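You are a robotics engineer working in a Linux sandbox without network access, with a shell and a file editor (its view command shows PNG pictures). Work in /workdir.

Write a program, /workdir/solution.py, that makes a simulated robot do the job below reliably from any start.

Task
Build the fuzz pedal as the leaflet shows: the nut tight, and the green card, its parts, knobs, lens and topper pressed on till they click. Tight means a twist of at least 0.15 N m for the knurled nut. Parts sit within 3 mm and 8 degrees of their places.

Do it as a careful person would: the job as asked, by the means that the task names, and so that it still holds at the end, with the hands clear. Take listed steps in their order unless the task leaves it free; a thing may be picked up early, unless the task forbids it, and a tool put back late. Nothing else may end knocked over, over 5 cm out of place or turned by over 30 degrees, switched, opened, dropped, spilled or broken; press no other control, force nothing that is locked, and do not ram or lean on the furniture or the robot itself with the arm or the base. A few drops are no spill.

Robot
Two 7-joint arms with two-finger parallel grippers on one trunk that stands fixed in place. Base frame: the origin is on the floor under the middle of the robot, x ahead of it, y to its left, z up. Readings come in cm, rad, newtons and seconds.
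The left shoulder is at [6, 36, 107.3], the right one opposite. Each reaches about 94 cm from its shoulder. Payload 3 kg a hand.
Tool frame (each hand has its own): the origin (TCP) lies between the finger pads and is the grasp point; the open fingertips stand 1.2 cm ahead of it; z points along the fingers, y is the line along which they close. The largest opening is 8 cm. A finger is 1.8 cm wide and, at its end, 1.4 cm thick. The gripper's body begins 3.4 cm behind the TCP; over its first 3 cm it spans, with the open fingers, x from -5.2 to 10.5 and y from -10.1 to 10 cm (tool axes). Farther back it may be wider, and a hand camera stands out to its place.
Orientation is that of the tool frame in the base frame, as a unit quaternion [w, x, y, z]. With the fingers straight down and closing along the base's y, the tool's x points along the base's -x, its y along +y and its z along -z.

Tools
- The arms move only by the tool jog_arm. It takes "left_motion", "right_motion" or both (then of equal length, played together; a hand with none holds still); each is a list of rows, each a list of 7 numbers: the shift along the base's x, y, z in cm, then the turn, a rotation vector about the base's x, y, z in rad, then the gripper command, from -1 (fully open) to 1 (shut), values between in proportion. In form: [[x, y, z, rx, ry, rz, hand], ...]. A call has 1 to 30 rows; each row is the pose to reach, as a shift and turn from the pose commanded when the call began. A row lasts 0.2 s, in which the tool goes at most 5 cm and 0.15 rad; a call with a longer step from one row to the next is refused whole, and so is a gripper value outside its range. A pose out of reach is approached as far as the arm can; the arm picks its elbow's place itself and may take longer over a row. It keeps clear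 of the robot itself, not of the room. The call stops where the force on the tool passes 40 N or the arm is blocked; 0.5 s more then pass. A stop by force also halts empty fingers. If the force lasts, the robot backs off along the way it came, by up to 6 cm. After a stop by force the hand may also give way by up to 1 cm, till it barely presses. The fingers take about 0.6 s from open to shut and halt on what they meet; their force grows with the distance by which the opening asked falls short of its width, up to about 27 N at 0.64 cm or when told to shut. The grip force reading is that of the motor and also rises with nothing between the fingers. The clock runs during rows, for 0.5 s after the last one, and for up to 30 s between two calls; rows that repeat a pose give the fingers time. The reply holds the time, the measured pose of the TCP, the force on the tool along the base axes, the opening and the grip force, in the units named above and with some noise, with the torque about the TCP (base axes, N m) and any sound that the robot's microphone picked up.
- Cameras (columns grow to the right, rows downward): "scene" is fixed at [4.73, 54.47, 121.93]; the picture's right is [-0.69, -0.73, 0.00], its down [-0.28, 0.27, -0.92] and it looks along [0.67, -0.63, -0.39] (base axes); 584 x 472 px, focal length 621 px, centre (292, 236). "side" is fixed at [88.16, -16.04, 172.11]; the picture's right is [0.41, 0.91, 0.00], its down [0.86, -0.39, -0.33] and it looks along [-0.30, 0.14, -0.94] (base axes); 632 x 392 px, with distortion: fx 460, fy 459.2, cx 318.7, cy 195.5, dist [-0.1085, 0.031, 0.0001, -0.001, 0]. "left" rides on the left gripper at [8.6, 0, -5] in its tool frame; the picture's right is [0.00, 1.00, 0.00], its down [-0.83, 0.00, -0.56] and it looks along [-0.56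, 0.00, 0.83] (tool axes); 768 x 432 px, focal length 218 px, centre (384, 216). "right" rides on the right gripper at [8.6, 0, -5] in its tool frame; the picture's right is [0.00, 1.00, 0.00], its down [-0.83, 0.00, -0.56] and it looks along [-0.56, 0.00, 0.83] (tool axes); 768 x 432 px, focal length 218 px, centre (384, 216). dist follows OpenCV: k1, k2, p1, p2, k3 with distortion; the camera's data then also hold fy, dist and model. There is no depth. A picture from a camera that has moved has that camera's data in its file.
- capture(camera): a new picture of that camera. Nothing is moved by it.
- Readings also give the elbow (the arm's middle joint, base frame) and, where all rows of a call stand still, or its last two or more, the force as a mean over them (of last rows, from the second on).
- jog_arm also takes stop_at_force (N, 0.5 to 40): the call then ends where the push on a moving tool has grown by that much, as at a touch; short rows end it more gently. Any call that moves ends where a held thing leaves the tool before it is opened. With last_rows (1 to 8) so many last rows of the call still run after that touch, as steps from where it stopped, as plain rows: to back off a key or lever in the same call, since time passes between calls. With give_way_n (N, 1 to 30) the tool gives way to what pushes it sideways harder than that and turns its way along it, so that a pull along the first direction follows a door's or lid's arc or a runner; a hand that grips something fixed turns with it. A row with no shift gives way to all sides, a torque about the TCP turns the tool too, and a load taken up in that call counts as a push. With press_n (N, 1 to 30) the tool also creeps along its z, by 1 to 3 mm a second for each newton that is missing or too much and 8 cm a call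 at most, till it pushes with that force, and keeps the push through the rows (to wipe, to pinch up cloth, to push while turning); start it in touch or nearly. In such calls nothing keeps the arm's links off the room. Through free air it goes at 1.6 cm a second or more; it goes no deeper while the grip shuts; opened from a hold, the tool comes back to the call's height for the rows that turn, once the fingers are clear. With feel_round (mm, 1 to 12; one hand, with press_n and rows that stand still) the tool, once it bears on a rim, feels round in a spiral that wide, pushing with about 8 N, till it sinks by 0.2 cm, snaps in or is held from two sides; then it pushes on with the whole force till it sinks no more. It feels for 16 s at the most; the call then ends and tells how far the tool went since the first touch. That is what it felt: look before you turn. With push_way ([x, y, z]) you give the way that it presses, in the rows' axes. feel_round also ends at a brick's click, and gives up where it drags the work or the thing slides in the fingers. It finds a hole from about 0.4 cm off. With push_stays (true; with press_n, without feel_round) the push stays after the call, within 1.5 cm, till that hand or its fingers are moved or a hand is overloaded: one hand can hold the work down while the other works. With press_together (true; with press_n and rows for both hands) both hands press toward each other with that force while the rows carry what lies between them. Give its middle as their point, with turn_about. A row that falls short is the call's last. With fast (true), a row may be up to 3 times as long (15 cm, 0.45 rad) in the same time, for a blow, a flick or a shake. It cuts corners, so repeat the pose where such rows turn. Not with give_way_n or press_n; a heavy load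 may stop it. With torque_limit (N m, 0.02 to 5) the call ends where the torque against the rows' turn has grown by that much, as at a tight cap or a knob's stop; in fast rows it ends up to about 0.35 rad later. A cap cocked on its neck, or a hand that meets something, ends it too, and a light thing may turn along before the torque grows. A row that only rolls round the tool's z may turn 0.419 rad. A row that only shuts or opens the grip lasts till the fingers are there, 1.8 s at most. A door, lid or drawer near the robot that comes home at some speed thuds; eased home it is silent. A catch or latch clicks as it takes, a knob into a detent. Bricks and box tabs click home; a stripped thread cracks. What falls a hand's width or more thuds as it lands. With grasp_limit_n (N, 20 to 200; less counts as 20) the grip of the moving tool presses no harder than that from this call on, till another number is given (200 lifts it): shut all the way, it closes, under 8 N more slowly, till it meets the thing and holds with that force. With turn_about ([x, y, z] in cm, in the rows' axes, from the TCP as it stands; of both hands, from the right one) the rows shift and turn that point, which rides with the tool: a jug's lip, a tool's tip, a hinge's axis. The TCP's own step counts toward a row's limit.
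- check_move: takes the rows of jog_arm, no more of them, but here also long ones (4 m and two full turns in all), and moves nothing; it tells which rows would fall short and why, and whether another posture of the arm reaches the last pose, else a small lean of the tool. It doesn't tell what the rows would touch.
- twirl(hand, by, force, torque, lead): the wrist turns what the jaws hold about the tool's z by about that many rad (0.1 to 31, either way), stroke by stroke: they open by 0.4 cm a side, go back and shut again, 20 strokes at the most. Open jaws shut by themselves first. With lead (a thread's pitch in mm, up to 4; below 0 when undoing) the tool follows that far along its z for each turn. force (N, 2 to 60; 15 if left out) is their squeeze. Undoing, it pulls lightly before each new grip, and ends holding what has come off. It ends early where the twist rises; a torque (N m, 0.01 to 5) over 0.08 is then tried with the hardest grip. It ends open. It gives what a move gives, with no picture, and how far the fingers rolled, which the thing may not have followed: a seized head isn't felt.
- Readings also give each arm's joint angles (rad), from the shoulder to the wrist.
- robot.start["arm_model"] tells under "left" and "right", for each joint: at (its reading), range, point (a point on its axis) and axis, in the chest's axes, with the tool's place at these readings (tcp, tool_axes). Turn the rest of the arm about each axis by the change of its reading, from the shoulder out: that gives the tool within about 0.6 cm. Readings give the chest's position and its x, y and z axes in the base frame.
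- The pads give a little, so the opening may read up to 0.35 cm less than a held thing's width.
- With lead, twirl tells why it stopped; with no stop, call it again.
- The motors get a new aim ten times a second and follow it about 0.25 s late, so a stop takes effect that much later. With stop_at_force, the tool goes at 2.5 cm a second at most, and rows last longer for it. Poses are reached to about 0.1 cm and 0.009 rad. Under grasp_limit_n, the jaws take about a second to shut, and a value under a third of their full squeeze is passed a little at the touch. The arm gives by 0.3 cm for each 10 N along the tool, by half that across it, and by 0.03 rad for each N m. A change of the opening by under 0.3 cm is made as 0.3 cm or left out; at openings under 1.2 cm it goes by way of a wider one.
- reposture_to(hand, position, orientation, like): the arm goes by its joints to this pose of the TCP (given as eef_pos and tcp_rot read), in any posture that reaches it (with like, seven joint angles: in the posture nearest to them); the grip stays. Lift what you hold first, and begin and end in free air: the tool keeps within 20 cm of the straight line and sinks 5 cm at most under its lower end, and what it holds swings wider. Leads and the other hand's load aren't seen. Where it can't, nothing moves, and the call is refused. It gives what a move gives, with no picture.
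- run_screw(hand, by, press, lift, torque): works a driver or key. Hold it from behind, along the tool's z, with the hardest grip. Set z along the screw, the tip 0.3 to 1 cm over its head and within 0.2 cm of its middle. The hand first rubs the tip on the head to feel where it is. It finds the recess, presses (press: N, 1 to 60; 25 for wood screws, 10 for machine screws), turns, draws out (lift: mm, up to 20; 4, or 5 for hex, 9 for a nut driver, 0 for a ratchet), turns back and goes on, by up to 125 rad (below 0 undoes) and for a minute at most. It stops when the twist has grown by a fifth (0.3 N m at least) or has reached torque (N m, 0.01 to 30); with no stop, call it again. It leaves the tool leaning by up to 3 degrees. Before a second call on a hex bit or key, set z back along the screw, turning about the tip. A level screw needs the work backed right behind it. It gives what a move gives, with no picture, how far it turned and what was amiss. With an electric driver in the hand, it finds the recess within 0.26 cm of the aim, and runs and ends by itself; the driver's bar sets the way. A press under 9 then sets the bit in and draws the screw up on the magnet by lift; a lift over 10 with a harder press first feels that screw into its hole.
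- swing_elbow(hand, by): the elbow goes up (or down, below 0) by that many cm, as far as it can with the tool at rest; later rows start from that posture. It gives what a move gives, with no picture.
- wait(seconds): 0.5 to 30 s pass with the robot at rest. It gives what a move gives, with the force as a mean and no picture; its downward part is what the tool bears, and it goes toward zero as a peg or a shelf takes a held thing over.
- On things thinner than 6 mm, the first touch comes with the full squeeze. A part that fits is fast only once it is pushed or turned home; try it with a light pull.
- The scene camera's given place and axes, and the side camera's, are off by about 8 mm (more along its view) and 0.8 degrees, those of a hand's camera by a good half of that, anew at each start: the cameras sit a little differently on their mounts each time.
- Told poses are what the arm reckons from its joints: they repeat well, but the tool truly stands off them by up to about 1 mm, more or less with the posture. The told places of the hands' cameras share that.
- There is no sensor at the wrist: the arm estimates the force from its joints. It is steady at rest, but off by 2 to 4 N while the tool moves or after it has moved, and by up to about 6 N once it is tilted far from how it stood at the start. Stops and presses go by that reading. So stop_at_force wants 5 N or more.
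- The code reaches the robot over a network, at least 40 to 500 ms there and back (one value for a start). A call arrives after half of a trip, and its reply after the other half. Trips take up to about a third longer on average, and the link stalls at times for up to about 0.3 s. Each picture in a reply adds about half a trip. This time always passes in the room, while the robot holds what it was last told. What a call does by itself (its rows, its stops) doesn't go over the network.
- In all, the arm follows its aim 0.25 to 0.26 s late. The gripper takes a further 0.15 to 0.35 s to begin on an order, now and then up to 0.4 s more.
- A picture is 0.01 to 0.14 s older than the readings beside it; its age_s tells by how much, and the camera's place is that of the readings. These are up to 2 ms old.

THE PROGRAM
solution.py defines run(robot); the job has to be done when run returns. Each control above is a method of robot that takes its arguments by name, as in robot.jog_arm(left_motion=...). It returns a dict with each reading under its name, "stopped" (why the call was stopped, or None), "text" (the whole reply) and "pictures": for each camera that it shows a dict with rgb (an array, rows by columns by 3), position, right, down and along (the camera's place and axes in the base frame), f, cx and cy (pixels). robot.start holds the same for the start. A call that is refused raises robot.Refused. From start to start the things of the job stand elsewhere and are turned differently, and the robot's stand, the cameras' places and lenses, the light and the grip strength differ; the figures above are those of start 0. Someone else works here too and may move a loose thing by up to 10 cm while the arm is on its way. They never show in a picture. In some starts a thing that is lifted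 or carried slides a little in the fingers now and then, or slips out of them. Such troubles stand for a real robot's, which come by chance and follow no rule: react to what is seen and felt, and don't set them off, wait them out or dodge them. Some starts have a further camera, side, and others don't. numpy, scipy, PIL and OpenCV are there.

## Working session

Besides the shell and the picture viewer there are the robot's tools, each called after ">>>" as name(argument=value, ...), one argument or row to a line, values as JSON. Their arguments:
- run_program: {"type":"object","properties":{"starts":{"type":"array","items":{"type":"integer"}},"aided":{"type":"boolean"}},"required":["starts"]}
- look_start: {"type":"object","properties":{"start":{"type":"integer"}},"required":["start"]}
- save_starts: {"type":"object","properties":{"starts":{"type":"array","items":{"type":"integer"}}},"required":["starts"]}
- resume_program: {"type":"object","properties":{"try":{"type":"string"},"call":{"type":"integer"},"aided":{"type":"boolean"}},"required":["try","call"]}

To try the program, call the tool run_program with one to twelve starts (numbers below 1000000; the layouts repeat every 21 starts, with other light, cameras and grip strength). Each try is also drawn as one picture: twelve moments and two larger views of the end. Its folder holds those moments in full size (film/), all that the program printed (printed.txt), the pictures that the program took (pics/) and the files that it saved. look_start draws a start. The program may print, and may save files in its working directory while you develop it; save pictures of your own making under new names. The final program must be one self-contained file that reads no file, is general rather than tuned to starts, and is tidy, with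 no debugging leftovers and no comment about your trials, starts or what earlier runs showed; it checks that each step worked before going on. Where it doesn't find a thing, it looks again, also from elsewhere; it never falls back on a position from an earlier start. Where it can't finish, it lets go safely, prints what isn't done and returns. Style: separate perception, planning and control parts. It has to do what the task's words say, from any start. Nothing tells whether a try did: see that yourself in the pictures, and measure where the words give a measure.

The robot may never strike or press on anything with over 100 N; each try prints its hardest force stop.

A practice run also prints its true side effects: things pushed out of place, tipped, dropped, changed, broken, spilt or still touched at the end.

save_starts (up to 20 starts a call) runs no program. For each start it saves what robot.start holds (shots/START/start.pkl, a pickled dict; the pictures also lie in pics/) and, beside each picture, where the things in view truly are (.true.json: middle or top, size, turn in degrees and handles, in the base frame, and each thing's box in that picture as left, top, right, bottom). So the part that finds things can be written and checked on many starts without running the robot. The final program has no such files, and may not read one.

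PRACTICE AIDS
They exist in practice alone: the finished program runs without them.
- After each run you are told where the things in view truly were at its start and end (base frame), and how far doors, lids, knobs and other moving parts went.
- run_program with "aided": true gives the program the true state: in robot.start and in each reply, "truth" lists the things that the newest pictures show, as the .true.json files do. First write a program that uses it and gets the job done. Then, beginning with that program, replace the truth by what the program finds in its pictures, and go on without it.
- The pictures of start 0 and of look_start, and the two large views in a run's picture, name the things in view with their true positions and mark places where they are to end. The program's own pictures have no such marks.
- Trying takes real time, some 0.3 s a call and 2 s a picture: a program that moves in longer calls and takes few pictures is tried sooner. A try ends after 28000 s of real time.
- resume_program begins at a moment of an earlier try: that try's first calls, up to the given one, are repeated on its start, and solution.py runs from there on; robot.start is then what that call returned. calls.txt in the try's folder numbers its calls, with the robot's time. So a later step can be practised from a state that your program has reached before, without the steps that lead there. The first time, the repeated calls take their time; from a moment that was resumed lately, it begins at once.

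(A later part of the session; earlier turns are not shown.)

```bash
cd /workdir && cat src/00_head.py src/10_geometry.py src/20_hand.py src/60_room.py
```

```text
"""Builds the fuzz pedal as its leaflet shows.

The file has five parts: geometry, the models of the hand and the kit, perception, planning and control.
The job itself, step by step, stands at the end.
"""
from functools import cached_property, lru_cache
from itertools import islice, product

import cv2
import numpy as np
from scipy.spatial.transform import Rotation

# ---------------------------------------------------------------------------
# Geometry (cm and radians; the hand's yaw and pitch are in degrees)
# ---------------------------------------------------------------------------

X, Y, Z = np.eye(3)


def turn(vector):
    return Rotation.from_rotvec(vector).as_matrix()


def spin(degrees, axis=Z):
    return turn(np.radians(degrees) * np.asarray(axis, float))


def unit(v):
    return v / np.linalg.norm(v, axis=-1, keepdims=True)


def heading(v):
    return np.degrees(np.arctan2(v[1], v[0]))


def wrap(degrees, period=360):
    return (degrees + period / 2) % period - period / 2


def angle_between(a, b):
    return np.degrees(np.arccos(np.clip(np.dot(unit(a), unit(b)), -1, 1)))


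def degrees_apart(first, second):
    return np.degrees(np.arccos(np.clip((np.trace(first @ second.T) - 1) / 2, -1, 1)))


@lru_cache(maxsize=4096)
def tool_axes(yaw, pitch=0.0):
    """Fingers down and closing level; a positive pitch raises the hand's camera."""
    return spin(yaw) @ spin(pitch, Y) @ np.diag([-1.0, 1.0, -1.0])


class Pose:
    """A rigid frame. Calling it takes points from that frame to the outer one."""

    def __init__(self, pos=(0, 0, 0), rot=np.eye(3)):
        self.pos, self.rot = np.array(pos, float), rot

    def __call__(self, points):
        return np.asarray(points, float) @ self.rot.T + self.pos

    def __matmul__(self, other):
        return Pose(self(other.pos), self.rot @ other.rot)

    def local(self, points):
        return (np.asarray(points, float) - self.pos) @ self.rot

    def inverse(self):
        return Pose(-self.pos @ self.rot, self.rot.T)

    def shifted(self, by):
        return Pose(self.pos + by, self.rot)

    @property
    def yaw(self):
        return heading(self.rot[:, 0])

    @property
    def tilt(self):
        return angle_between(self.rot[:, 2], Z)


def rectangle(length, width, x=0.0, y=0.0):
    return np.array([[1, 1], [-1, 1], [-1, -1], [1, -1]]) * [length / 2, width / 2] + [x, y]


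def circle(diameter, x=0.0, y=0.0, sides=20):
    a = np.arange(sides) * 2 * np.pi / sides
    return np.column_stack([np.cos(a), np.sin(a)]) * diameter / 2 + [x, y]


def lifted(outline, z):
    return np.column_stack([outline, np.full(len(outline), z)])


class Shape:
    """A thing's model: convex prisms, which block the view and the hand, and samples along its edges."""

    def __init__(self, spacing=0.25):
        self.spacing = spacing
        self.corners, self.planes = [], []
        self.samples = np.zeros((0, 13))  # point, tangent, both faces' normals, seen only as an outline

    def line(self, a, b, face=Z, other=None, smooth=False):
        a, b = np.array(a, float), np.array(b, float)
        n = max(1, int(round(np.linalg.norm(b - a) / self.spacing)))
        points = a + np.outer((np.arange(n) + 0.5) / n, b - a)
        rest = np.concatenate([unit(b - a), face, face if other is None else other, [smooth]])
        self.samples = np.vstack([self.samples, np.column_stack([points, np.tile(rest, (n, 1))])])
        return self

    def mark(self, outline, z, face=Z):
        """A flat figure, such as a hole's rim or a printed patch."""
        points = lifted(outline, z)
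        for a, b in zip(points, np.roll(points, -1, 0)):
            self.line(a, b, face)
        return self

    def prism(self, outline, z0, z1, edges="top sides foot"):
        low, high = lifted(outline, z0), lifted(outline, z1)
        walls = unit(np.cross(np.roll(low, -1, 0) - low, Z))
        normals = np.vstack([walls, Z, -Z])
        self.corners.append(np.vstack([low, high]))
        self.planes.append(np.column_stack([normals, np.append((walls * low).sum(1), [z1, -z0])]))
        for i in range(len(low)):
            j = (i + 1) % len(low)
            if "top" in edges:
                self.line(high[i], high[j], Z, walls[i])
            if "foot" in edges:
                self.line(low[i], low[j], -Z, walls[i])
            if "sides" in edges:
                self.line(low[i], high[i], walls[i - 1], walls[i], smooth=len(low) > 4)
        return self

    def joined(self, other, pose, edges=True):
        """Takes in another shape, which stands at a pose in this one's frame."""
        for corners, planes in zip(other.corners, other.planes):
            normals = planes[:, :3] @ pose.rot.T
            self.corners.append(pose(corners))
            self.planes.append(np.column_stack([normals, planes[:, 3] + normals @ pose.pos]))
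        if edges:
            s = other.samples
            turned = [s[:, i:i + 3] @ pose.rot.T for i in (3, 6, 9)]
            self.samples = np.vstack([self.samples, np.column_stack([pose(s[:, :3]), *turned, s[:, 12]])])
        return self

    def facing(self, eye):
        """The samples turned toward an eye."""
        s = self.samples
        toward = eye - s[:, :3]
        first, second = (s[:, 6:9] * toward).sum(1) > 0, (s[:, 9:12] * toward).sum(1) > 0
        return s[np.where(s[:, 12] > 0, first != second, first | second)]

    def hides(self, eye, points, margin=-0.02):
        """Which points lie behind one of the prisms, seen from an eye."""
        hidden = np.zeros(len(points), bool)
        if len(points) == 0:
            return hidden
        low, high = np.minimum(points.min(0), eye), np.maximum(points.max(0), eye)
        for planes, corners in zip(self.planes, self.corners):
            if (corners.min(0) > high).any() or (corners.max(0) + margin < low).any():
                continue
            room = planes[:, 3] + margin - planes[:, :3] @ eye
            rate = (points - eye) @ planes[:, :3].T
            t = room / np.where(np.abs(rate) < 1e-9, 1e-9, rate)
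            enter = np.where(rate < 0, t, 0).max(1)
            leave = np.where(rate >= 0, t, 0.995).min(1)
            hidden |= enter < np.minimum(leave, 0.995)
        return hidden
# ---------------------------------------------------------------------------
# Model of the hand (tool frame)
# ---------------------------------------------------------------------------

SHOULDERS = {"left": np.array([6.0, 36.0, 107.3]), "right": np.array([6.0, -36.0, 107.3])}
CAMERA_MOUNT = Pose([8.62, 0.0, -5.05], spin(-34.2, Y) @ spin(90))
FINGERTIP = 1.22

# Cuts through a finger and through the rest of the hand: z, x from and to, y from and to.
FINGER_CUTS = [(FINGERTIP, -0.88, 0.88, 0.0, 1.35), (-0.55, -0.9, 0.9, 0.0, 1.5),
               (-2.1, -1.03, 1.03, 0.0, 2.6), (-3.5, -1.05, 1.05, 0.0, 2.6)]
BODY_CUTS = [[(-3.45, -1.6, 1.6, -9.7, 9.7), (-3.9, -2.3, 2.3, -10.1, 10.1), (-10.0, -3.2, 3.2, -10.4, 10.4)],
             [(-4.6, -5.3, 0.0, -1.8, 1.8), (-10.0, -5.3, 0.0, -1.8, 1.8)],
             [(-4.8, 7.0, 9.5, -1.4, 1.4), (-7.0, 4.0, 11.3, -1.4, 1.4), (-10.0, 2.0, 9.5, -1.4, 1.4)],
             [(-10.0, -5.5, 5.5, -5.5, 5.5), (-28.0, -6.5, 6.5, -6.5, 6.5)]]

# Straight edges of a shut finger, and of the gripper's body, that the hand's own camera sees.
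FINGER_EDGES = np.array([[[0.687, -0.596, 1.077], [0.631, -0.147, 1.112]],
                         [[0.917, -1.415, 0.91], [0.932, -1.426, -0.301]],
                         [[0.902, -0.927, 0.802], [0.923, -0.928, -0.365]],
                         [[0.937, -1.573, -0.669], [1.029, -2.288, -1.882]],
                         [[1.061, -2.524, -2.219], [1.062, -2.53, -3.07]],
                         [[0.804, -0.789, -0.645], [-0.409, -0.79, -0.642]],
                         [[-0.879, -0.774, -0.596], [-0.904, -1.184, -1.36]]])
BODY_EDGE = np.array([[1.568, -6.0, -3.505], [1.568, 6.0, -3.505]])


def cut_corners(cut):
    z, x0, x1, y0, y1 = cut
    return np.array([[x0, y0, z], [x1, y0, z], [x1, y1, z], [x0, y1, z]])


def both_fingers(points, opening):
    moved = points + Y * opening / 2
    return moved, moved * [1, -1, 1]


def skin(cuts, spacing):
    """Points spread over the sides and the tip of a body given by its cuts."""
    def spread(a, b):
        return np.linspace(a, b, 2 + int(np.abs(b - a).max() / spacing))

    rings = [cut_corners(c) for c in cuts]
    points = [spread(a, b) for a, b in zip(spread(rings[0][0], rings[0][1]), spread(rings[0][3], rings[0][2]))]
    for first, second in zip(rings, rings[1:]):
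        for ring in np.linspace(first, second, 2 + int(abs(second[0, 2] - first[0, 2]) / (2 * spacing)))[1:]:
            points += [spread(ring[i - 1], ring[i])[1:] for i in range(4)]
    return np.vstack(points)


FINGER_SKIN = skin(FINGER_CUTS, 0.22)
BODY_SKIN = np.vstack([skin(cuts, 0.7 if cuts[0][0] > -10 else 2.0) for cuts in BODY_CUTS])


@lru_cache(maxsize=32)
def hand_edges(opening):
    shape = Shape(0.12)
    for edge in FINGER_EDGES * [1, -1, 1]:
        for a, b in both_fingers(edge, opening):
            shape.line(a, b, X)
    shape.spacing = 0.5
    return shape.line(*BODY_EDGE, X)
# ---------------------------------------------------------------------------
# Planning. An aim is a pose of the hand: x, y, z, yaw and pitch.
# ---------------------------------------------------------------------------

def tool_pose(aim):
    return Pose(aim[:3], tool_axes(*aim[3:]))


def raised(aim, by):
    return aim + [0, 0, by, 0, 0]


def steps_along(way, shift, degrees):
    """Aims along a way, its first one left out, that lie no more than a shift and a turn apart."""
    aims = []
    for a, b in zip(way, way[1:]):
        count = np.ceil(max(np.linalg.norm(b[:3] - a[:3]) / shift, np.linalg.norm(b[3:] - a[3:]) / degrees, 1))
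        aims += list(np.linspace(a, b, int(count) + 1)[1:])
    return aims


def strain(side, aim):
    """How hard an aim is on an arm: nought in the middle of its range, infinite beyond its ends."""
    axis = tool_axes(*aim[3:])[:, 2]
    wrist = aim[:3] - 20.7 * axis - SHOULDERS[side]
    along = wrist @ axis
    stretch = np.hypot(np.linalg.norm(wrist - along * axis) - 8.8, along)
    twist = abs(aim[3] - heading(aim[:3] - SHOULDERS[side]) - (18 if side == "right" else -18)) / 148
    return np.inf if stretch > 70.5 or twist > 1 else max(0.0, stretch - 66) / 5 + twist ** 4


def windings(side, aim):
    """The aim with each yaw, a full turn apart, at which the arm reaches it; and the strain."""
    aims = [np.array([*aim[:3], wrap(aim[3]) + more, aim[4]]) for more in (-360, 0, 360) if abs(wrap(aim[3]) + more) < 230]
    return [(aim, cost) for aim in aims if (cost := strain(side, aim)) < np.inf]


@lru_cache(maxsize=64)
def finger_sweep(*openings):
    return np.vstack([points for opening in openings for points in both_fingers(FINGER_SKIN, opening)])


class Room:
    """The space that is free for the hand. The fingers may reach into the one part that is being handled."""

    FINGER_MARGINS, BODY_MARGINS, PRICES = (0.28, 0.16, 0.04), (0.8, 0.4, 0.2), (0.0, 0.4, 1.2)
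    GAP = 0.1

    def __init__(self, bench, thing=None):
        self.mat, self.known = bench.mat, {}
        reach = np.array([19, 52])
        self.fine = bench.relief(bench.solids(but=thing), self.mat.pos, reach, 0.04)
        self.others = bench.relief(bench.solids(but=thing), self.mat.pos, reach, 0.2)
        self.coarse = bench.relief(bench.solids(), self.mat.pos, reach, 0.2)
        self.for_fingers = [self.fine.widened(margin) for margin in self.FINGER_MARGINS]
        self.for_body = [self.coarse.widened(margin) for margin in self.BODY_MARGINS]
        self.back = BACK_X
        if thing:
            self.back = max(BACK_X, self.mat.local(thing.pose(thing.kind.skin))[:, 0].max() + 0.2)

    def backdrop(self, points):
        """A bound on the height of what stands behind the mat: the leaflet, and other things to its left."""
        x, y, _ = self.mat.local(points).T
        slope = TABLE_Z + 2.75 * (x - self.back)
        return np.minimum(np.where(y < 11, slope, (x > BACK_X + 2) * np.maximum(slope - 11, TABLE_Z + 8)), TABLE_Z + 30)

    def floors(self, aim, *openings):
        """For each width of margin, the lowest height of the aim at which the hand is clear at these openings."""
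        key = (*np.round(aim[:2], 2), round(wrap(aim[3]), 1), round(aim[4], 1), *np.round(openings, 2))
            tool = Pose([*aim[:2], 0], tool_axes(*aim[3:]))
            fingers, body = tool(finger_sweep(*key[4:])), tool(BODY_SKIN)
            floors = np.maximum(self.fine.lifts(fingers, self.for_fingers), self.coarse.lifts(body, self.for_body))
            both = np.vstack([fingers[::2], body])
            if self.mat.local(both)[:, 0].max() > BACK_X - 0.5:
                floors = np.maximum(floors, [(self.backdrop(both + margin * self.mat.rot[:, 0]) - both[:, 2]).max()
                                             for margin in self.FINGER_MARGINS])
            self.known[key] = floors + self.GAP

    def price(self, aim, *openings):
        """What the tightness of an aim costs; infinite if the hand has no room."""
        return next((price for price, floor in zip(self.PRICES, self.floors(aim, *openings)) if floor < aim[2] + 1e-3), np.inf)

    def route(self, start, end, opening, load=()):
        """A way between two aims that leads over everything, with a load given as points in the tool's frame."""
        points = np.vstack([finger_sweep(round(opening, 1))[::3], BODY_SKIN, np.reshape(load, (-1, 3))])
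        heights, ways = np.maximum(self.others.widened(1.0), MAT_Z + 1.2), []
        for limit in (np.inf, 2.0, -5.0):  # drawing back first lets the hand turn away from the leaflet
            drawn = [aim - np.append(self.mat.rot[:, 0], [0, 0]) * max(self.mat.local(aim[:3])[0] - limit, 0) for aim in (start, end)]
            way, cruise = [start, *drawn, end], 0.0
            for aim in [start] + steps_along(way, 1.2, 5.0):
                swept = Pose([*aim[:2], 0], tool_axes(*aim[3:]))(points)
                under = np.maximum(self.others.at(swept, heights), self.backdrop(swept + 0.3 * self.mat.rot[:, 0]))
                cruise = max(cruise, (under - swept[:, 2]).max() + 1.0)
            way = [start] + [raised(aim, max(0, cruise - aim[2])) for aim in way] + [end]
            length = np.linalg.norm(np.diff(np.array(way)[:, :3], axis=0), axis=1).sum()
            ways.append((length + 2 * cruise, [b for a, b in zip(way, way[1:]) if np.abs(b - a).max() > 1e-6] or [end]))
        return min(ways, key=lambda way: way[0])[1]

    @cached_property
    def elbow_room(self):
        """For each cell, how far it lies from anything that is not bare mat."""
        bare = np.abs(self.others.heights - MAT_Z) < 0.05
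        return cv2.distanceTransform(bare.astype(np.uint8), cv2.DIST_L2, 5) * self.others.cell
```

```bash
cd /workdir && cat src/65_moves.py src/45_match.py
```

```text
PAD_HALF, PAD_FROM, PAD_TO, PAD_AIM = 0.87, -0.55, 1.15, 0.45
LEVEL_PITCHES = (0, -10, 10, -20, 20, -27, -32)
OFFSETS = (0, -0.1, 0.1, -0.2, 0.2, -0.35, 0.35, -0.5, 0.5, -0.75, 0.75)
STEEP_PITCHES = (-32, -25, -15, 35, 45, 51)


def closing_yaws(thing, square):
    """Yaws at which the hand may close on a part, each with the angle by which the pads miss its faces."""
    kind, rot = thing.kind, thing.pose.rot
    if kind.round and abs(rot[2, 2]) > 0.99:
        return [(wrap(kind.keyed * thing.pose.yaw + yaw), 0.0) for yaw in range(0, 360, 15)]
    normals = [rot[:, 2], unit(np.cross(rot[:, 2], Z))] if kind.round else list(rot.T)
    normals = [normal for normal in normals if abs(normal[2]) < 0.6]
    yaws = [heading(normal) + side for normal in normals for side in (-90, 90)]
    yaws += [] if square else range(-180, 180, 15)
    return [(wrap(yaw), min(90 - abs(angle_between(tool_axes(yaw)[:, 1], normal) - 90) for normal in normals)) for yaw in yaws]


class Grip:
    """A way to take a part; contacts holds, for each pad, the points of the part that it may meet."""

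    def __init__(self, thing, aim, width, opening, contacts, price):
        self.thing, self.aim, self.width, self.opening, self.contacts, self.price = thing, aim, width, opening, contacts, price
        self.release = max(width + 0.45, 1.3)
        tool = tool_pose(aim)
        self.held = tool.inverse() @ thing.pose
        self.depth = min(np.min([PAD_HALF - np.abs(x), PAD_TO - z, z - PAD_FROM], axis=0).max()
                         for x, _, z in (tool.local(points).T for points in contacts))
        off_middle = np.linalg.norm(self.held.pos - PAD_AIM * Z)
        self.cost = price + 4 * max(0, 0.6 - self.depth) + 0.6 * off_middle if self.depth > 0.12 else np.inf

    def higher(self, by):
        return Grip(self.thing, raised(self.aim, by), self.width, self.opening, self.contacts, self.price) if by > 0 else self

    def putting(self, middle, yaw, pitch):
        """The aim that brings the part's middle to a point."""
        return np.array([*(middle - tool_axes(yaw, pitch) @ self.held.pos), yaw, pitch])


class Move:
    """Taking a part and putting it on a seat, or else on the mat; outcome is where it should then be."""

    def __init__(self, cost, side, grip, pick, put, outcome, seat=None):
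        self.cost, self.side, self.grip, self.pick, self.put = cost, side, grip, pick, put
        self.outcome, self.seat = outcome, seat


class Planner:
    """Finds the moves that bring a loose part on toward its seat."""

    EASY = 3.0

    def __init__(self, bench, thing, seat, side):
        self.room, self.pedal, self.thing, self.seat = Room(bench, thing), bench.pedal, thing, seat
        self.changes = {other: 0.0 if other == side else 0.4 for other in SHOULDERS}

    def moves(self):
        """The best first: on to the seat or a step toward upright, unless shifting the part first does better."""
        direct = self.onward(self.thing)[:20]
        best = direct[0].cost if direct else np.inf
        yield from (move for move in direct if move.cost < self.EASY)
        later = [(move.cost, move) for move in direct if move.cost >= self.EASY]
        for move in self.shifts():
            after = min((step.cost for step in self.onward(Thing(self.thing.kind, move.outcome))), default=np.inf)
            if after < min(best - 1, self.EASY):
                yield move
            else:
                later.append((after + 1, move))
        yield from (move for _, move in sorted(later, key=lambda pair: pair[0]))

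    def onward(self, thing):
        kind, rot = thing.kind, thing.pose.rot
        if degrees_apart(rot, levelled(kind, rot)) > 7:
            return []
        return self.fits(thing) if kind.uprightness(rot) > 0.9 else self.quarter_turns(thing)

    def grips(self, thing, pitches, offsets, square=True):
        """The grips for which there is room, with the pads shifted along the hand's heading by each of the offsets."""
        skin = thing.pose(thing.kind.skin)
        for yaw, missed in closing_yaws(thing, square):
            across, ahead = skin @ tool_axes(yaw)[:, 1], -tool_axes(yaw)[:, 0]
            width = np.ptp(across)
            contacts = skin[across > across.max() - 0.06], skin[across < across.min() + 0.06]
            for pitch, offset in product(pitches, offsets) if width < 7 else ():
                aim = np.array([*(thing.pose.pos + offset * ahead - PAD_AIM * tool_axes(yaw, pitch)[:, 2]), yaw, pitch])
                options, lowest = [], thing.kind.radius + 1.0
                for opening, narrow in ((min(width + 1.1, 8), 0), (max(width + 0.6, 1.3), 0.4)):
                    for floor, price in zip(self.room.floors(aim, width, opening), Room.PRICES):
                        if (lift := max(0, floor - aim[2])) < lowest - 0.04:
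                            options.append(Grip(thing, raised(aim, lift), width, opening, contacts, price + narrow + missed / 20))
                            lowest = lift
                    if lowest == 0 or options and options[0].cost < 0.8:
                        break
                if options and (grip := min(options, key=lambda grip: grip.cost)).cost < np.inf:
                    yield grip

    def arms(self, aim):
        return [(side, wound, cost + change) for side, change in self.changes.items() for wound, cost in windings(side, aim)]

    def fits(self, thing):
        """Moves that put an upright part on its seat. The hand leans only where that pays."""
        offsets, moves = (0, -0.3, 0.3) if thing.kind.round else OFFSETS, []
        for pitch in LEVEL_PITCHES:
            lean, best = 0.06 * abs(pitch), min((move.cost for move in moves), default=np.inf)
            for grip in self.grips(thing, [pitch], offsets) if lean < best + 0.5 else ():
                if grip.cost + lean < best + 0.5 and self.arms(grip.aim):
                    moves += self.seatings(grip, lean)
                    best = min((move.cost for move in moves), default=np.inf)
        return sorted(moves, key=lambda move: move.cost)

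    def seatings(self, grip, cost):
        thing, (yaw, pitch) = grip.thing, grip.aim[3:]
        target = self.pedal @ self.seat.pose(self.seat.release)
        if thing.kind.round and not thing.kind.keyed:
            yaws = target.yaw + np.arange(0, 360, 15)
        else:
            yaws = yaw - thing.pose.yaw + target.yaw + np.array([0] if thing.kind.keyed else [0, 180])
        for put_yaw in yaws:
            put = grip.putting(target.pos, put_yaw, pitch)
            lifts = np.maximum(self.room.floors(put, grip.width, grip.release) - put[2], 0)
            price, lift = min((grip.higher(lift).cost + price, lift) for lift, price in zip(lifts, Room.PRICES))
            final, outcome = grip.higher(lift), Pose(target.pos, spin(put_yaw - yaw) @ thing.pose.rot)
            for side, pick, effort in self.arms(final.aim) if price < np.inf else ():
                for end, more in windings(side, raised(put, lift)):
                    yield Move(cost + price + effort + more + 0.002 * abs(end[3] - pick[3]), side, final, pick, end, outcome, self.seat)

    def quarter_turns(self, thing):
        """Moves that tip a part by a quarter turn toward upright and leave it on the mat."""
        kind, rot, options = thing.kind, levelled(thing.kind, thing.pose.rot), []
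        for grip in self.grips(thing, STEEP_PITCHES, np.arange(-10, 11) * 0.1):
            yaw, pitch = grip.aim[3:]
            after = spin(90 if pitch < 0 else -90, tool_axes(yaw)[:, 1]) @ rot
            if kind.uprightness(after) > kind.uprightness(rot) + 0.5:
                options += [(grip, other, after) for other in STEEP_PITCHES if other * pitch < 0]
        return sorted(self.set_downs(thing, options, 3), key=lambda move: move.cost)

    def shifts(self):
        """Moves that leave the part level on a free piece of the mat."""
        thing, options = self.thing, []
        after = levelled(thing.kind, thing.pose.rot)
        lean = Rotation.from_matrix(after @ thing.pose.rot.T).as_rotvec(degrees=True)
        for grip in self.grips(thing, LEVEL_PITCHES, OFFSETS, square=False):
            grip.cost += 0.02 * abs(grip.aim[4])
            options.append((grip, float(np.clip(round(grip.aim[4] + lean @ tool_axes(grip.aim[3])[:, 1]), -32, 51)), after))
        return self.set_downs(thing, options, 10)

    def set_downs(self, thing, options, choices):
        """Moves on to the mat, from options that each hold a grip, the pitch at the release and the part's turn after it."""
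        kind, ranked, tried = thing.kind, [], set()
        for grip, pitch, after in options:
            tool = tool_axes(grip.aim[3], pitch)
            rot = tool @ grip.held.rot
            height, resting = (-(kind.skin @ r[2]).min() for r in (rot, after))
            hand_low = -(np.vstack([FINGER_SKIN, BODY_SKIN]) @ tool[2]).min()
            drop = max(0, hand_low + Room.GAP - height + (tool @ grip.held.pos)[2])
            tipping = np.degrees(np.arctan2(np.ptp(kind.skin @ after.T @ spin(grip.aim[3])[:, 0]) / 2, resting))
            unsteady = degrees_apart(rot, after) / tipping
            if drop < 0.3 and unsteady < 0.6:
                ranked += [(grip.cost + 3 * drop + 2 * unsteady + effort, side, pick, grip, pitch, after, height + drop, resting)
                           for side, pick, effort in self.arms(grip.aim)]
        for cost, side, pick, grip, pitch, after, height, resting in sorted(ranked, key=lambda option: option[0]):
            if (key := (side, round(pick[3]), pick[4] < 0)) in tried or len(tried) > 5:
                continue
            tried.add(key)
            for more, spot, put in islice(self.spots(side, grip, pick[3], pitch, height), max(2, choices // len(tried))):
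                yield Move(cost + more, side, grip, pick, put, Pose(spot + resting * Z, spin(put[3] - pick[3]) @ after))

    def spots(self, side, grip, yaw, pitch, height):
        """Bare spots on the mat where the hand can let go of a part, the roomiest and nearest first."""
        room, thing = self.room, grip.thing
        spots = room.mat([(x, y, 0) for x in np.arange(-7.5, 7, 1.5) for y in np.arange(-30, 31, 1.5)])
        spare = room.others.at(spots, room.elbow_room) - thing.kind.radius
        costs = (0.3 * np.maximum(3.2 - spare, 0) + 0.01 * np.linalg.norm(spots - thing.pose.pos, axis=1)
                 + 0.01 * np.linalg.norm(spots - self.pedal([-6, 0, 0]), axis=1))
        options = [(cost + 0.002 * abs(by), spot, by) for cost, spot in zip(costs[spare > 0.3], spots[spare > 0.3])
                   for by in range(-180, 181, 30)]
        offered = [(thing.pose.pos, 0)] if pitch == grip.aim[4] == 0 else []
        for cost, spot, by in sorted(options, key=lambda option: option[0]):
            put = grip.putting(spot + (height + 0.01) * Z, yaw + by, pitch)
            if any(by == other and np.linalg.norm(spot - place) < 5 for place, other in offered):
                continue
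            if (effort := strain(side, put)) < 0.8 and room.price(put, grip.width, grip.release + 0.4) == 0:
                offered.append((spot, by))
                yield cost + effort, spot, put


def plan_looks(bench, target, kind, earlier, hand, height=10.5):
    """Arms and aims from which a hand camera sees a point well, and from a new side; the best first."""
    room, options = Room(bench), []
    for yaw, pitch, back in product(range(-180, 180, 30), (25, 5, -15), (2.0, 5.0, 8.0)):
        rot = tool_axes(yaw, pitch)
        aim = np.array([*(target + back * tool_axes(yaw)[:, 0] + height * Z - rot @ CAMERA_MOUNT.pos), yaw, pitch])
        aim[2] = max(aim[2], room.floors(aim, 8)[0] + 1.0, MAT_Z + 4.0)
        eye = tool_pose(aim)(CAMERA_MOUNT.pos)
        ray = target - eye
        if 5 < angle_between(ray, rot[:, 2]) < 46 and ray @ rot[:, 0] < 0:
            hidden = any(shape.hides(pose.local(eye), pose.local([target + 0.5 * Z]))[0] for shape, pose in bench.large_solids(kind))
            cost = 0.2 * np.linalg.norm(ray) + 0.012 * angle_between(ray, -Z) + 2 * hidden
            cost += sum(2.5 * np.exp(-(angle_between(ray, target - view.eye.pos) / 35) ** 2) for view in earlier)
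            options += [(cost + effort + (0.002 * abs(wound[3] - hand.aim[3]) if side == hand.side else 0.7), side, wound)
                        for side in SHOULDERS for wound, effort in windings(side, aim)]
    return room, [option[1:] for option in sorted(options, key=lambda option: option[0])]


def plan_presses(bench, thing, seat, hand):
    """Arms and aims at which the fingertips bear on a seated part, once it is home, and on nothing else."""
    room, options = Room(bench, thing), []
    spot, opening = thing.kind.press
    top = (bench.pedal @ seat.pose(seat.home))(spot)
    for yaw, shift in product(range(0, 360, 180 if opening else 30), grid(0 if opening else 0.6, 0.15)):
        aim = np.array([*(top + bench.pedal.rot @ shift + FINGERTIP * Z), bench.pedal.yaw + yaw, 0])
        cost = room.price(aim, opening) + 1.5 * np.linalg.norm(shift)
        options += [(cost + effort + (0.002 * abs(wound[3] - hand.aim[3]) if side == hand.side else 0.5), side, wound)
                    for side in SHOULDERS for wound, effort in windings(side, aim) if cost < np.inf]
    return [option[1:] for option in sorted(options, key=lambda option: option[0])]
class Thing:
    """A part as it was last seen."""

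    def __init__(self, kind, pose, score=0.0):
        self.kind, self.pose, self.score = kind, pose, score
        self.views, self.clicked = [], False


def resting_turns(kind):
    """The ways a small part may lie on a level top."""
    def around(rot, span):
        return [spin(yaw) @ rot for yaw in range(0, span, 15)]

    if not kind.round:
        rolls = (0, 90) if kind.blank or kind.either_way_up else (0, 90, 180, 270)
        turns = [rot for roll in rolls for rot in around(spin(roll, X), 360 if kind.keyed else 180)]
        return turns + (around(spin(90, Y), 180) if kind.blank else [])
    turns = around(np.eye(3), 360) if kind.keyed else [np.eye(3)]
    if not kind.either_way_up:
        turns.append(spin(180, X))
    if kind.size[2] > 0.4 * kind.size[0]:
        turns += [rot for roll in ((0, 90, 180, 270) if kind.keyed else (0,))
                  for rot in around(spin(90, Y) @ spin(roll), 180 if kind.either_way_up else 360)]
    return turns


def levelled(kind, rot):
    """The turn into which a part falls from this one when it is let go on a level top."""
    axis = 2 if kind.round else np.abs(rot[2]).argmax()
    now = rot[:, axis]
    if kind.round and abs(now[2]) < np.cos(np.arctan2(kind.size[0], kind.size[2])):
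        then = unit(now * [1, 1, 0])
    else:
        then = Z * np.sign(now[2])
    return turn(unit(np.cross(now, then) + 1e-12) * np.radians(angle_between(now, then))) @ rot


def settle(kind, rot, places, ground):
    """The height of a turned part's middle at each place, and whether a step would prop it up there."""
    skin = kind.skin @ rot.T
    skin = skin[skin[:, 2] < skin[:, 2].min() + 1.3]
    skin = skin[np.argsort(skin[:, 2])][::1 + len(skin) // 150]
    inset = skin[:, :2] * (1 - 0.17 / np.maximum(np.linalg.norm(skin[:, :2], axis=1, keepdims=True), 0.17))
    under = ground.at(places[:, None, :2] + inset)
    heights = (under - skin[:, 2]).max(1)
    above = heights[:, None] + skin[:, 2]
    touching = above - under < 0.25
    step = np.where(touching, under, 0).max(1) - np.where(touching, under, np.inf).min(1)
    beside = (ground.at(places[:, None, :2] + 1.15 * skin[:, :2]) > above).any(1)
    return heights, (step > 0.25) | (beside & (above[:, 0] - under[:, 0] < 0.1))


def likeness(kind, turns, middles, views, blockers=(), soft=False):
    """Scores poses of a part by the edges and colours in some views; middles holds a row of positions for each turn."""
    turns = np.array(turns)
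    anchors = middles[:, middles.shape[1] // 2][:, None]
    sums = {}

    def turned(vectors):
        return vectors @ turns.transpose(0, 2, 1)

    def in_sight(view, points):
        flat = points.reshape(-1, 3)
        hidden = ~view.sees(flat)
        for shape, pose in blockers:
            hidden |= shape.hides(pose.local(view.eye.pos), pose.local(flat), -0.12)
        return ~hidden.reshape(points.shape[:2])

    def gather(name, image, uv, weights, moves, directions=None):
        used = np.arange(len(turns))[:, None], np.argsort(-weights, axis=1)[:, :max(1, (weights > 0).sum(1).max())]
        values = pick_pixels(image, uv[used].astype(np.float32)[:, None] + moves[:, :, None])
        weights, weight = weights[used][..., None].astype(np.float32), weights.sum(1, keepdims=True)
        if directions is None:
            total = (values @ weights)[..., 0]
        else:  # edges that run only one way, as along a line, count for less
            directions = directions[used].astype(np.float32)
            values = values[..., 0] * directions[:, None, :, 0] + values[..., 1] * directions[:, None, :, 1]
            centred = directions - (directions * weights).sum(1, keepdims=True) / (weight[..., None] + 1e-6)
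            total = (values @ weights)[..., 0] - 0.6 * np.linalg.norm(values @ (centred * weights), axis=2)
        old = sums.get(name, (0, 0))
        sums[name] = old[0] + total, old[1] + weight

    def mean(name, prior, doubt):
        total, weight = sums.get(name, (0, 0))
        return (total + prior * doubt) / (weight + doubt)

    samples = kind.shape.samples
    points, tangents, first, second = (turned(samples[:, i:i + 3]) for i in (0, 3, 6, 9))
    points = points + anchors
    painted_on = (samples[:, 6:9] == samples[:, 9:12]).all(1)
    for view in views:
        scale = view.scale(anchors[0, 0])
        trust = min(scale, 20) / 20
        moves = (view.project(middles) - view.project(anchors)).astype(np.float32)
        toward = unit(view.eye.pos - points)
        a, b = (first * toward).sum(2), (second * toward).sum(2)
        outline = (a > 0) != (b > 0)
        inner = ramp(np.minimum(a, b), 0.1, 0.4) * np.where(painted_on, 1, 0.5) * (samples[:, 12] == 0)
        uv, n = view.edge_normals(points, tangents)
        length = np.linalg.norm(view.project(points + 0.01 * tangents) - uv, axis=2) / (0.01 * scale)
        weights = trust * in_sight(view, points) * np.minimum(length, 1)
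        gather("edges", view.soft_edges if soft else view.edges, uv, weights * np.where(outline, 1, inner), moves, doubled(n))
        if kind.tint not in ("light", "blue") and len(kind.shape.planes) == 1:
            outward = n * np.sign(((uv - view.project(anchors)) * n).sum(2, keepdims=True))
            gather("beyond", view.tint(kind.tint), uv + 2.5 * outward, weights * outline, moves)
        for tint, probes in kind.probes.items():
            spots = turned(probes[:, :3]) + anchors
            facing = ramp((turned(probes[:, 3:]) * unit(view.eye.pos - spots)).sum(2), 0.15, 0.5)
            gather(tint, view.tint(tint), view.project(spots), trust * facing * in_sight(view, spots), moves)
    marks = sum(0.25 * (mean(tint, 0.4, 0.5) - 0.4) for tint in kind.probes if tint != kind.tint)
    colour = mean(kind.tint, 0.0, 0.5)
    return mean("edges", 0.0, 6.0) * (0.4 + 0.6 * colour) + 0.4 * (colour - 1) - 0.4 * mean("beyond", 0.0, 1.0) + marks


def score_pose(kind, pose, views, blockers=()):
    return float(likeness(kind, [pose.rot], pose.pos[None, None], views, blockers)[0, 0])


def match_part(kind, flat, leans, near, radius, views, ground, blockers):
    """The pose near a point in which a part best explains the views: in one of the flat turns, or leaning."""
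    turns = flat + [lean @ rot for lean in leans for rot in flat[::1 + len(flat) // 60]]
    places = np.asarray(near) * [1, 1, 0] + grid(radius, max(0.14, radius / 7))
    heights, propped = map(np.array, zip(*(settle(kind, rot, places, ground) for rot in turns)))
    middles = places + heights[..., None] * Z
    scores = likeness(kind, turns, middles, views, blockers, soft=True)
    scores[len(flat):] -= ~propped[len(flat):]
    order = [i for i in np.argsort(-scores.max(1)) if scores[i].max() > scores.max() - 0.25]
    found = []
    for i in [i for i in order if i < len(flat)][:5] + [i for i in order if i >= len(flat)][:4]:
        leaning = i >= len(flat)
        play = (0.2, 0.2, 0.15, 10, 10, 10) if leaning else (0.2, 0.2, 0.04, 0, 0, 10)
        pose, _ = fit(kind.shape, Pose(middles[i, scores[i].argmax()], turns[i]), views, play,
                      (3, 2, 2) if kind.radius < 2 else (5, 4, 3, 2, 2), blockers=blockers)
        found.append(Thing(kind, pose, score_pose(kind, pose, views, blockers) - (0.03 if leaning else 0)))
    return max(found, key=lambda thing: thing.score)


def measure_load(kind, held, view):
    """How a part lies in the fingers, given how it should; and how well the picture bears that out."""
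    pose, _ = fit(kind.shape, view.hand @ held, [view], (0.2, 0.03, 0.2, 1, 6, 4 if kind.keyed else 1), (6, 4, 3, 2, 2),
                  view.hand.rot)
    return view.hand.inverse() @ pose, score_pose(kind, pose, [view])
```

```bash
cd /workdir && cat src/50_bench.py dev/trace.py dev/build.py
```

```text
def top_view(views, image_of, points):
    """The weighted mean, over the views that see them, of some picture's values at points; and the weight."""
    total, weight = np.zeros((2, *points.shape[:-1]), np.float32)
    for view in views:
        uv = view.project(points)
        trust = pick_pixels(view.clear, uv) * (15 / np.linalg.norm(points - view.eye.pos, axis=-1)) ** 3
        total += trust * pick_pixels(image_of(view), uv)
        weight += trust
    return total / (weight + 1e-3), weight


def ring_cue(views, points, kind):
    """How well the edges at each point, at the height of a standing tube's top, form that top's rings."""
    samples = kind.shape.samples
    samples = samples[(samples[:, 2] > kind.half - 0.01) & (samples[:, 12] == 0)][::2]
    total, weight = np.zeros((2, *points.shape[:-1]), np.float32)
    for view in views:
        trust = view.sees(points) * (15 / np.linalg.norm(points - view.eye.pos, axis=-1)) ** 3
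        near = trust > 0.2
        for sample in samples:
            uv, n = view.edge_normals(points[near] + sample[:3] * [1, 1, 0], sample[3:6])
            total[near] += trust[near] * (pick_pixels(view.soft_edges, uv) * doubled(n)).sum(1)
        weight += trust * near * len(samples)
    return total / (weight + 0.1)


def peaks(values, floor, apart):
    """Rows and columns of the local maxima above a floor, the highest first."""
    size = 2 * apart + 1
    found = np.argwhere((values >= cv2.dilate(values, np.ones((size, size), np.uint8))) & (values > floor))
    kept = []
    for cell in found[np.argsort(-values[tuple(found.T)])]:
        if all(np.abs(cell - other).max() > apart for other in kept):
            kept.append(cell)
    return kept


def find_mat(views):
    """The blue mat's pose and how well it matched, from views taken high above the bench."""
    step, best = 0.5, (-np.inf, None)
    ticks = np.arange(-60, 60, step)
    plane = np.stack(np.broadcast_arrays(ticks[:, None], ticks[None, :], 0.0), -1)
    for yaw in range(-20, 21, 4):
        points = Pose([60, 0, MAT_Z], spin(yaw))(plane)
        blue, weight = top_view(views, lambda view: view.tint("blue"), points)
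        votes = (blue - 0.35) * (weight > 0.005)
        inner, outer = (cv2.boxFilter(votes, -1, tuple(int(n) | 1 for n in size[::-1] / step), normalize=False,
                                      borderType=cv2.BORDER_CONSTANT) for size in (MAT_SIZE, MAT_SIZE + 4))
        score = (inner - 2 * (outer - inner)) * step ** 2 / MAT_SIZE.prod()
        if score.max() > best[0]:
            best = score.max(), Pose(points[np.unravel_index(score.argmax(), score.shape)], spin(yaw))
    return fit(MAT, best[1], views, (1, 1, 0, 0, 0, 3), (8, 6, 4, 3))[0], best[0]


class Bench:
    """What is known to stand where."""

    def __init__(self, mat):
        self.mat = self.pedal = mat
        self.loose, self.fitted = [], []

    def solids(self, but=None):
        """Shape and pose of everything known."""
        return ([(MAT, self.mat), (NEST, self.pedal)] + [(t.kind.shape, self.pedal @ t.pose) for t in self.fitted]
                + [(t.kind.shape, t.pose) for t in self.loose if t is not but])

    def large_solids(self, kind):
        """What a part of this kind may stand on or hide behind."""
        return ([(MAT, self.mat), (NEST, self.pedal)] + [(t.kind.shape, self.pedal @ t.pose) for t in self.fitted]
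                + [(t.kind.shape, t.pose) for t in self.loose if t.kind.radius > 5 and t.kind is not kind])

    def relief(self, solids, centre, reach, cell=0.05):
        relief = Relief(centre, reach, cell)
        for shape, pose in solids:
            relief.add(shape, pose)
        return relief

    def missing(self, kind):
        return kind.count - sum(thing.kind is kind for thing in self.loose + self.fitted)

    def locate_pedal(self, views, play=0.3):
        """Measures the pedal anew by whatever of it is built; returns the share of its edges that were met."""
        shape = Shape().joined(NEST, Pose())
        for thing in self.fitted:
            shape.joined(thing.kind.shape, thing.pose, edges=thing.kind.radius > 5)
        blockers = [(t.kind.shape, t.pose) for t in self.loose if np.linalg.norm(t.pose.pos - self.pedal.pos) < 15]
        pose, met = fit(shape, self.pedal, views, (play, play, 0.03, 0.1, 0.1, 5 * play), (5, 4, 3, 2, 2), blockers=blockers)
        if met > 0.3:
            self.pedal = Pose([*pose.pos[:2], MAT_Z], spin(pose.yaw))
        return met

    def match(self, kind, near, views, radius=0.7, turns=None):
        """Looks for a part round a point."""
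        views = [view for view in views if view.sees(np.array([[*near[:2], MAT_Z + 0.5]]))[0]]
        views = sorted(views, key=lambda view: np.linalg.norm(view.eye.pos - near))[:4]
        if not views:
            return Thing(kind, Pose(near), -1.0)
        solids = self.large_solids(kind)
        offset, leans = self.mat.local(near)[:2], []
        if turns is None and np.all(np.abs(offset) < MAT_SIZE / 2 + kind.radius + radius / 2):
            for axis in np.flatnonzero(np.abs(offset) > MAT_SIZE / 2 - 0.3 - radius):
                hinge = np.cross(Z, self.mat.rot[:, axis] * np.sign(offset[axis]))
                leans += [spin(degrees, hinge) for degrees in (20, 38)]
        return match_part(kind, turns or resting_turns(kind), leans, near, radius, views,
                          self.relief(solids, near, kind.radius + radius + 1), solids)

    def recognise(self, thing, views, seat):
        """The part as the views show it near its last known pose, or on its seat; what does not show is kept."""
        kind, solids = thing.kind, self.large_solids(thing.kind)
        starts = [(thing.pose, (0.15, 0.15, 0.02, 0, 0, 5))]
        if np.linalg.norm(self.pedal.local(thing.pose.pos)[:2] - seat.place) < 0.8:
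            rot = levelled(kind, thing.pose.rot)
            starts = [(Pose(self.pedal(seat.pose(height).pos), rot), (0.1, 0.1, 0.1, 2, 2, 5))
                      for height in (seat.rest, seat.entry, seat.home or seat.rest)]
        poses = [fit(kind.shape, pose, views, play, blockers=solids)[0] for pose, play in starts]
        found = [Thing(kind, pose, score_pose(kind, pose, views, solids) + 0.03) for pose in poses]
        turns = [spin(thing.pose.yaw + half + more) for half in (0, 180) for more in range(-12, 13, 3)] if kind.radius > 5 else None
        best = max(found + [self.match(kind, thing.pose.pos, views, 0.8, turns)], key=lambda seen: seen.score)
        return Thing(kind, Pose(best.pose.pos, kind.twin(best.pose.rot, thing.pose.rot)), best.score)

    def search_area(self):
        """Points over the part of the bench where the kit may lie, each a little above what it would lie on."""
        step = 0.2
        plane = self.mat(np.stack(np.broadcast_arrays(np.arange(-13.6, 15.1, step)[:, None],
                                                      np.arange(-44, 48, step)[None, :], 0.0), -1))
        plane[..., 2] = self.relief(self.large_solids(None), self.mat.pos, np.array([30, 55]), step).at(plane)
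        return plane

    def find_large(self, kind, views):
        """The card or the cover, found as the largest patch of its colour."""
        points = self.search_area()
        points[..., 2] = MAT_Z + max(1.0, kind.size[2])
        patch = top_view(views, lambda view: view.tint(kind.tint), points)[0] > 0.6
        patch = cv2.morphologyEx(patch.astype(np.uint8), cv2.MORPH_CLOSE, np.ones((5, 5), np.uint8))
        count, labels, stats, _ = cv2.connectedComponentsWithStats(patch)
        found = [Thing(kind, self.mat, -1.0)]
        for index in np.argsort(-stats[1:, cv2.CC_STAT_AREA])[:2] + 1:
            if stats[index, cv2.CC_STAT_AREA] > 300:
                middle, sides, angle = cv2.minAreaRect(points[labels == index][:, :2].astype(np.float32))
                yaw = angle + 90 * (sides[1] > sides[0])
                turns = [spin(yaw + half + more) for half in (0, 180) for more in range(-6, 7, 3)]
                found.append(self.match(kind, np.array([*middle, MAT_Z]), views, 1.4, turns))
        return max(found, key=lambda thing: thing.score)

    def sightings(self, kinds, views):
        """Every likely part of these kinds in the views, the likeliest first."""
        points = self.search_area() + 0.7 * Z
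        speckle, weight = top_view(views, lambda view: view.speckle, points)
        free = weight > 0.1
        for pose, size in [(t.pose, t.kind.size) for t in self.loose]:
            free &= (np.abs(pose.local(points)) > size / 2 + 0.2)[..., :2 if pose.tilt < 45 else 3].any(-1)
        found = []
        for kind in kinds:
            tint = top_view(views, lambda view: view.tint("navy" if "navy" in kind.probes else kind.tint), points)[0]
            spread = 1.5 * min(kind.size[:2].prod() ** 0.5, 2.6)
            cues = [0.3 * (blur(tint, spread) - blur(tint, 2.2 * spread)), blur(speckle * ramp(tint, 0.1, 0.5), spread)]
            if kind.round and kind.either_way_up:
                cues.append(0.3 * ring_cue(views, points + (kind.size[2] - 0.7) * Z, kind))
            places = []
            for cue in cues:
                for cell in peaks(cue * free, 0.02, 4)[:2 * kind.count + 6]:
                    if all(np.linalg.norm(points[tuple(cell)] - other) > 0.45 for other in places):
                        places.append(points[tuple(cell)])
            found += [self.match(kind, place, views, 0.8 if kind.radius < 2 else 1.4) for place in places]
        return sorted(found, key=lambda thing: -thing.score)

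    def take_stock(self, views, kinds, least=0.15, refuted=()):
        """Adds the parts of these kinds that the views show and that are not yet accounted for."""
        kinds = [kind for kind in kinds if self.missing(kind) > 0]
        for kind in kinds:
            if kind.radius > 5:
                thing = self.find_large(kind, views)
                if thing.score > least:
                    self.loose.append(thing)
        small = [kind for kind in kinds if kind.radius < 5]
        for thing in self.sightings(small, views) if small else ():
            taken = [t.pose.pos for t in [*self.loose, *refuted]] + [self.pedal(t.pose.pos) for t in self.fitted]
            if thing.score > least and self.missing(thing.kind) > 0 and all(
                    np.linalg.norm(thing.pose.pos - other) > 0.85 for other in taken):
                self.loose.append(thing)
import time as _time, pickle as _pickle, traceback as _tb
_S=dict(t=0,truth={},job=None,n=0,views=[])
def _log(*a): print(f"[{_S['n']} {_S['t']:.0f}s]",*a,flush=True)
def _m(p): b=_S['job'].bench; return '('+','.join(f'{v:.2f}' for v in (b.pedal.local(p[:3]) if b else p[:3]))+')'
def _aim(a): return _m(a)+f'y{a[3]:.0f}p{a[4]:.0f}'
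def _th(t): return f'{t.kind.name} {_m(t.pose.pos)} yaw{t.pose.yaw:.0f} t{t.pose.tilt:.0f} s{t.score:.2f}'
def _true(kind,pos):
    T=[t for t in _S['truth'] if kind.name.split()[-1] in t['name']]
    if not T: return ''
    t=min(T,key=lambda t:np.linalg.norm(np.array(t['centre'])[:2]-pos[:2]))
    return f" TRUE d{(np.array(t['centre'])-pos).round(1).tolist()} y{wrap(t['yaw']+90):.0f} t{t['tilt']}"
class _Robot:
    def __init__(s,r): s._r=r; s.start=r.start; s.Refused=r.Refused
    def __getattr__(s,name):
        f=getattr(s._r,name)
        def call(**k):
            r=f(**k); _S['n']+=1; _S['t']=r.get('time',_S['t'])
            if name=='capture' and r.get('truth') is not None: _S['truth']=r['truth']
            side=k.get('hand') or ('left' if 'left_motion' in k else 'right')
            if name=='check_move':
                if 'fall short' in r['text']: _log('   short',r['text'].split('(',1)[1][:70])
            elif name!='capture' and (r.get('stopped') or r.get('heard') or 'feel_round' in k or 'out of reach' in r['text'] or name=='twirl'):
                x=[l for l in r['text'].split('\n') if 'since the first' in l or 'rolled' in l or 'out of reach' in l]
                _log('   ',name[:3],'feel' if 'feel_round' in k else k.get('stop_at_force',''),_m(np.array(r[side+'_eef_pos'])),'F',np.round(r[side+'_wrist_force']).tolist(),f"w{r[side+'_width']}",r.get('heard') or '',
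                     str(r.get('stopped')).replace("the force on the tool changed by as much as was asked; the commanded pose now lies on the row's line",'touch')[:90],[l.split(':')[-1] for l in x] or '', f"Tz{r[side+'_torque'][2]}" if name=='twirl' else '')
            return r
        return call
def _wrap(owner,name,after=None,before=None):
    f=owner[name] if isinstance(owner,dict) else getattr(owner,name)
    def g(*a,**k):
        if before: before(*a,**k)
        r=f(*a,**k)
        if after: after(r,*a,**k)
        return r
    owner.__setitem__(name,g) if isinstance(owner,dict) else setattr(owner,name,g)
def _save(job,tag):
    b=job.bench; P=lambda p:(p.pos,p.rot); L=lambda ts:[(t.kind.name,P(t.pose),t.score) for t in ts]
    _pickle.dump(dict(mat=P(b.mat),pedal=P(b.pedal),loose=L(b.loose),fitted=L(b.fitted),side=job.hand.side,n=_S['n'],
        hands={s:(P(h.camera.mount),h.camera.gain,h.aim,P(h.commanded),h.opening) for s,h in job.hands.items()}),open(f'state_{tag}.pkl','wb'))
def _restore(job,f):
    d=_pickle.load(open(f,'rb')); b=job.bench=Bench(Pose(*d['mat'])); b.pedal=Pose(*d['pedal'])
    b.loose,b.fitted=([Thing(KINDS[n],Pose(*p),s) for n,p,s in d[k]] for k in('loose','fitted')); job.hand=job.hands[d['side']]
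    for s,(m,g,a,c,o) in d['hands'].items():
        h=job.hands[s]; h.camera.mount,h.camera.gain,h.aim,h.commanded,h.opening=Pose(*m),g,a,Pose(*c),o
def _looked(v,h): _S['views'].append((_S['n'],h.side,v.opening)); v.n=_S['n']; _pickle.dump(_S['views'],open('views.pkl','wb'))
_wrap(Hand,'look',_looked)
_wrap(Job,'__init__',lambda r,j,*a:_S.update(job=j))
_wrap(Job,'survey',lambda r,j:_log('mat',j.bench.mat.pos.round(2),f'{j.bench.mat.yaw:.2f}','pedal',j.bench.pedal.pos.round(2),f'{j.bench.pedal.yaw:.2f}','missing',[k.name for k in KINDS.values() if j.bench.missing(k)],'low',[_th(t) for t in j.bench.loose if t.score<.25]))
_wrap(Job,'install',before=lambda j,s:(_log('=====',len(j.bench.fitted),s.kind.name,f'cpu{_time.process_time():.0f}'),_save(j,len(j.bench.fitted))))
_wrap(Job,'inspect',lambda r,j,t,s:_log(' see' if r else ' NOT',_th(t),f'v{len(t.views)}',_true(t.kind,t.pose.pos)))
_wrap(Job,'sweep',before=lambda j,*a:_log(' sweep',*a))
def _appr(r,j,t,s):
    m=r[0]; g=m.grip; _log(' FIT' if m.seat else ' MAT',m.side[0],f'c{m.cost:.1f} d{g.depth:.2f} p{g.price:.1f} w{g.width:.2f}',_aim(m.pick),'>',_aim(m.put),_true(t.kind,t.pose.pos))
_wrap(Job,'approach',_appr)
def _load(r,kind,held,view):
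    h,s=r; _log(f'  load d{(h.pos-held.pos).round(2).tolist()} r{Rotation.from_matrix(h.rot@held.rot.T).as_rotvec(degrees=True).round(1).tolist()} s{s:.2f} w{view.opening}',_true(kind,(view.hand@held).pos))
_wrap(globals(),'measure_load',_load)
_wrap(Job,'let_go',before=lambda j,g,o:_log('  let go',_m((j.hand.measured@g.held).pos-g.thing.kind.half*Z)))
_run=run
def run(robot):
    try: _run(_Robot(robot))
    except Exception: _log(_tb.format_exc()[-1500:])
    _log('END',f'cpu{_time.process_time():.0f}')
import glob,sys,re
parts=[open(f).read().strip('\n') for f in sorted(glob.glob('/workdir/src/*.py'))]
s='\n\n\n'.join(parts)+'\n'
if len(sys.argv)>1: s+='\n'+''.join(open('/workdir/dev/%s.py'%n).read() for n in sys.argv[1:])
open('/workdir/solution.py','w').write(s); compile(s,'solution.py','exec'); print(s.count('\n'),'lines')
```

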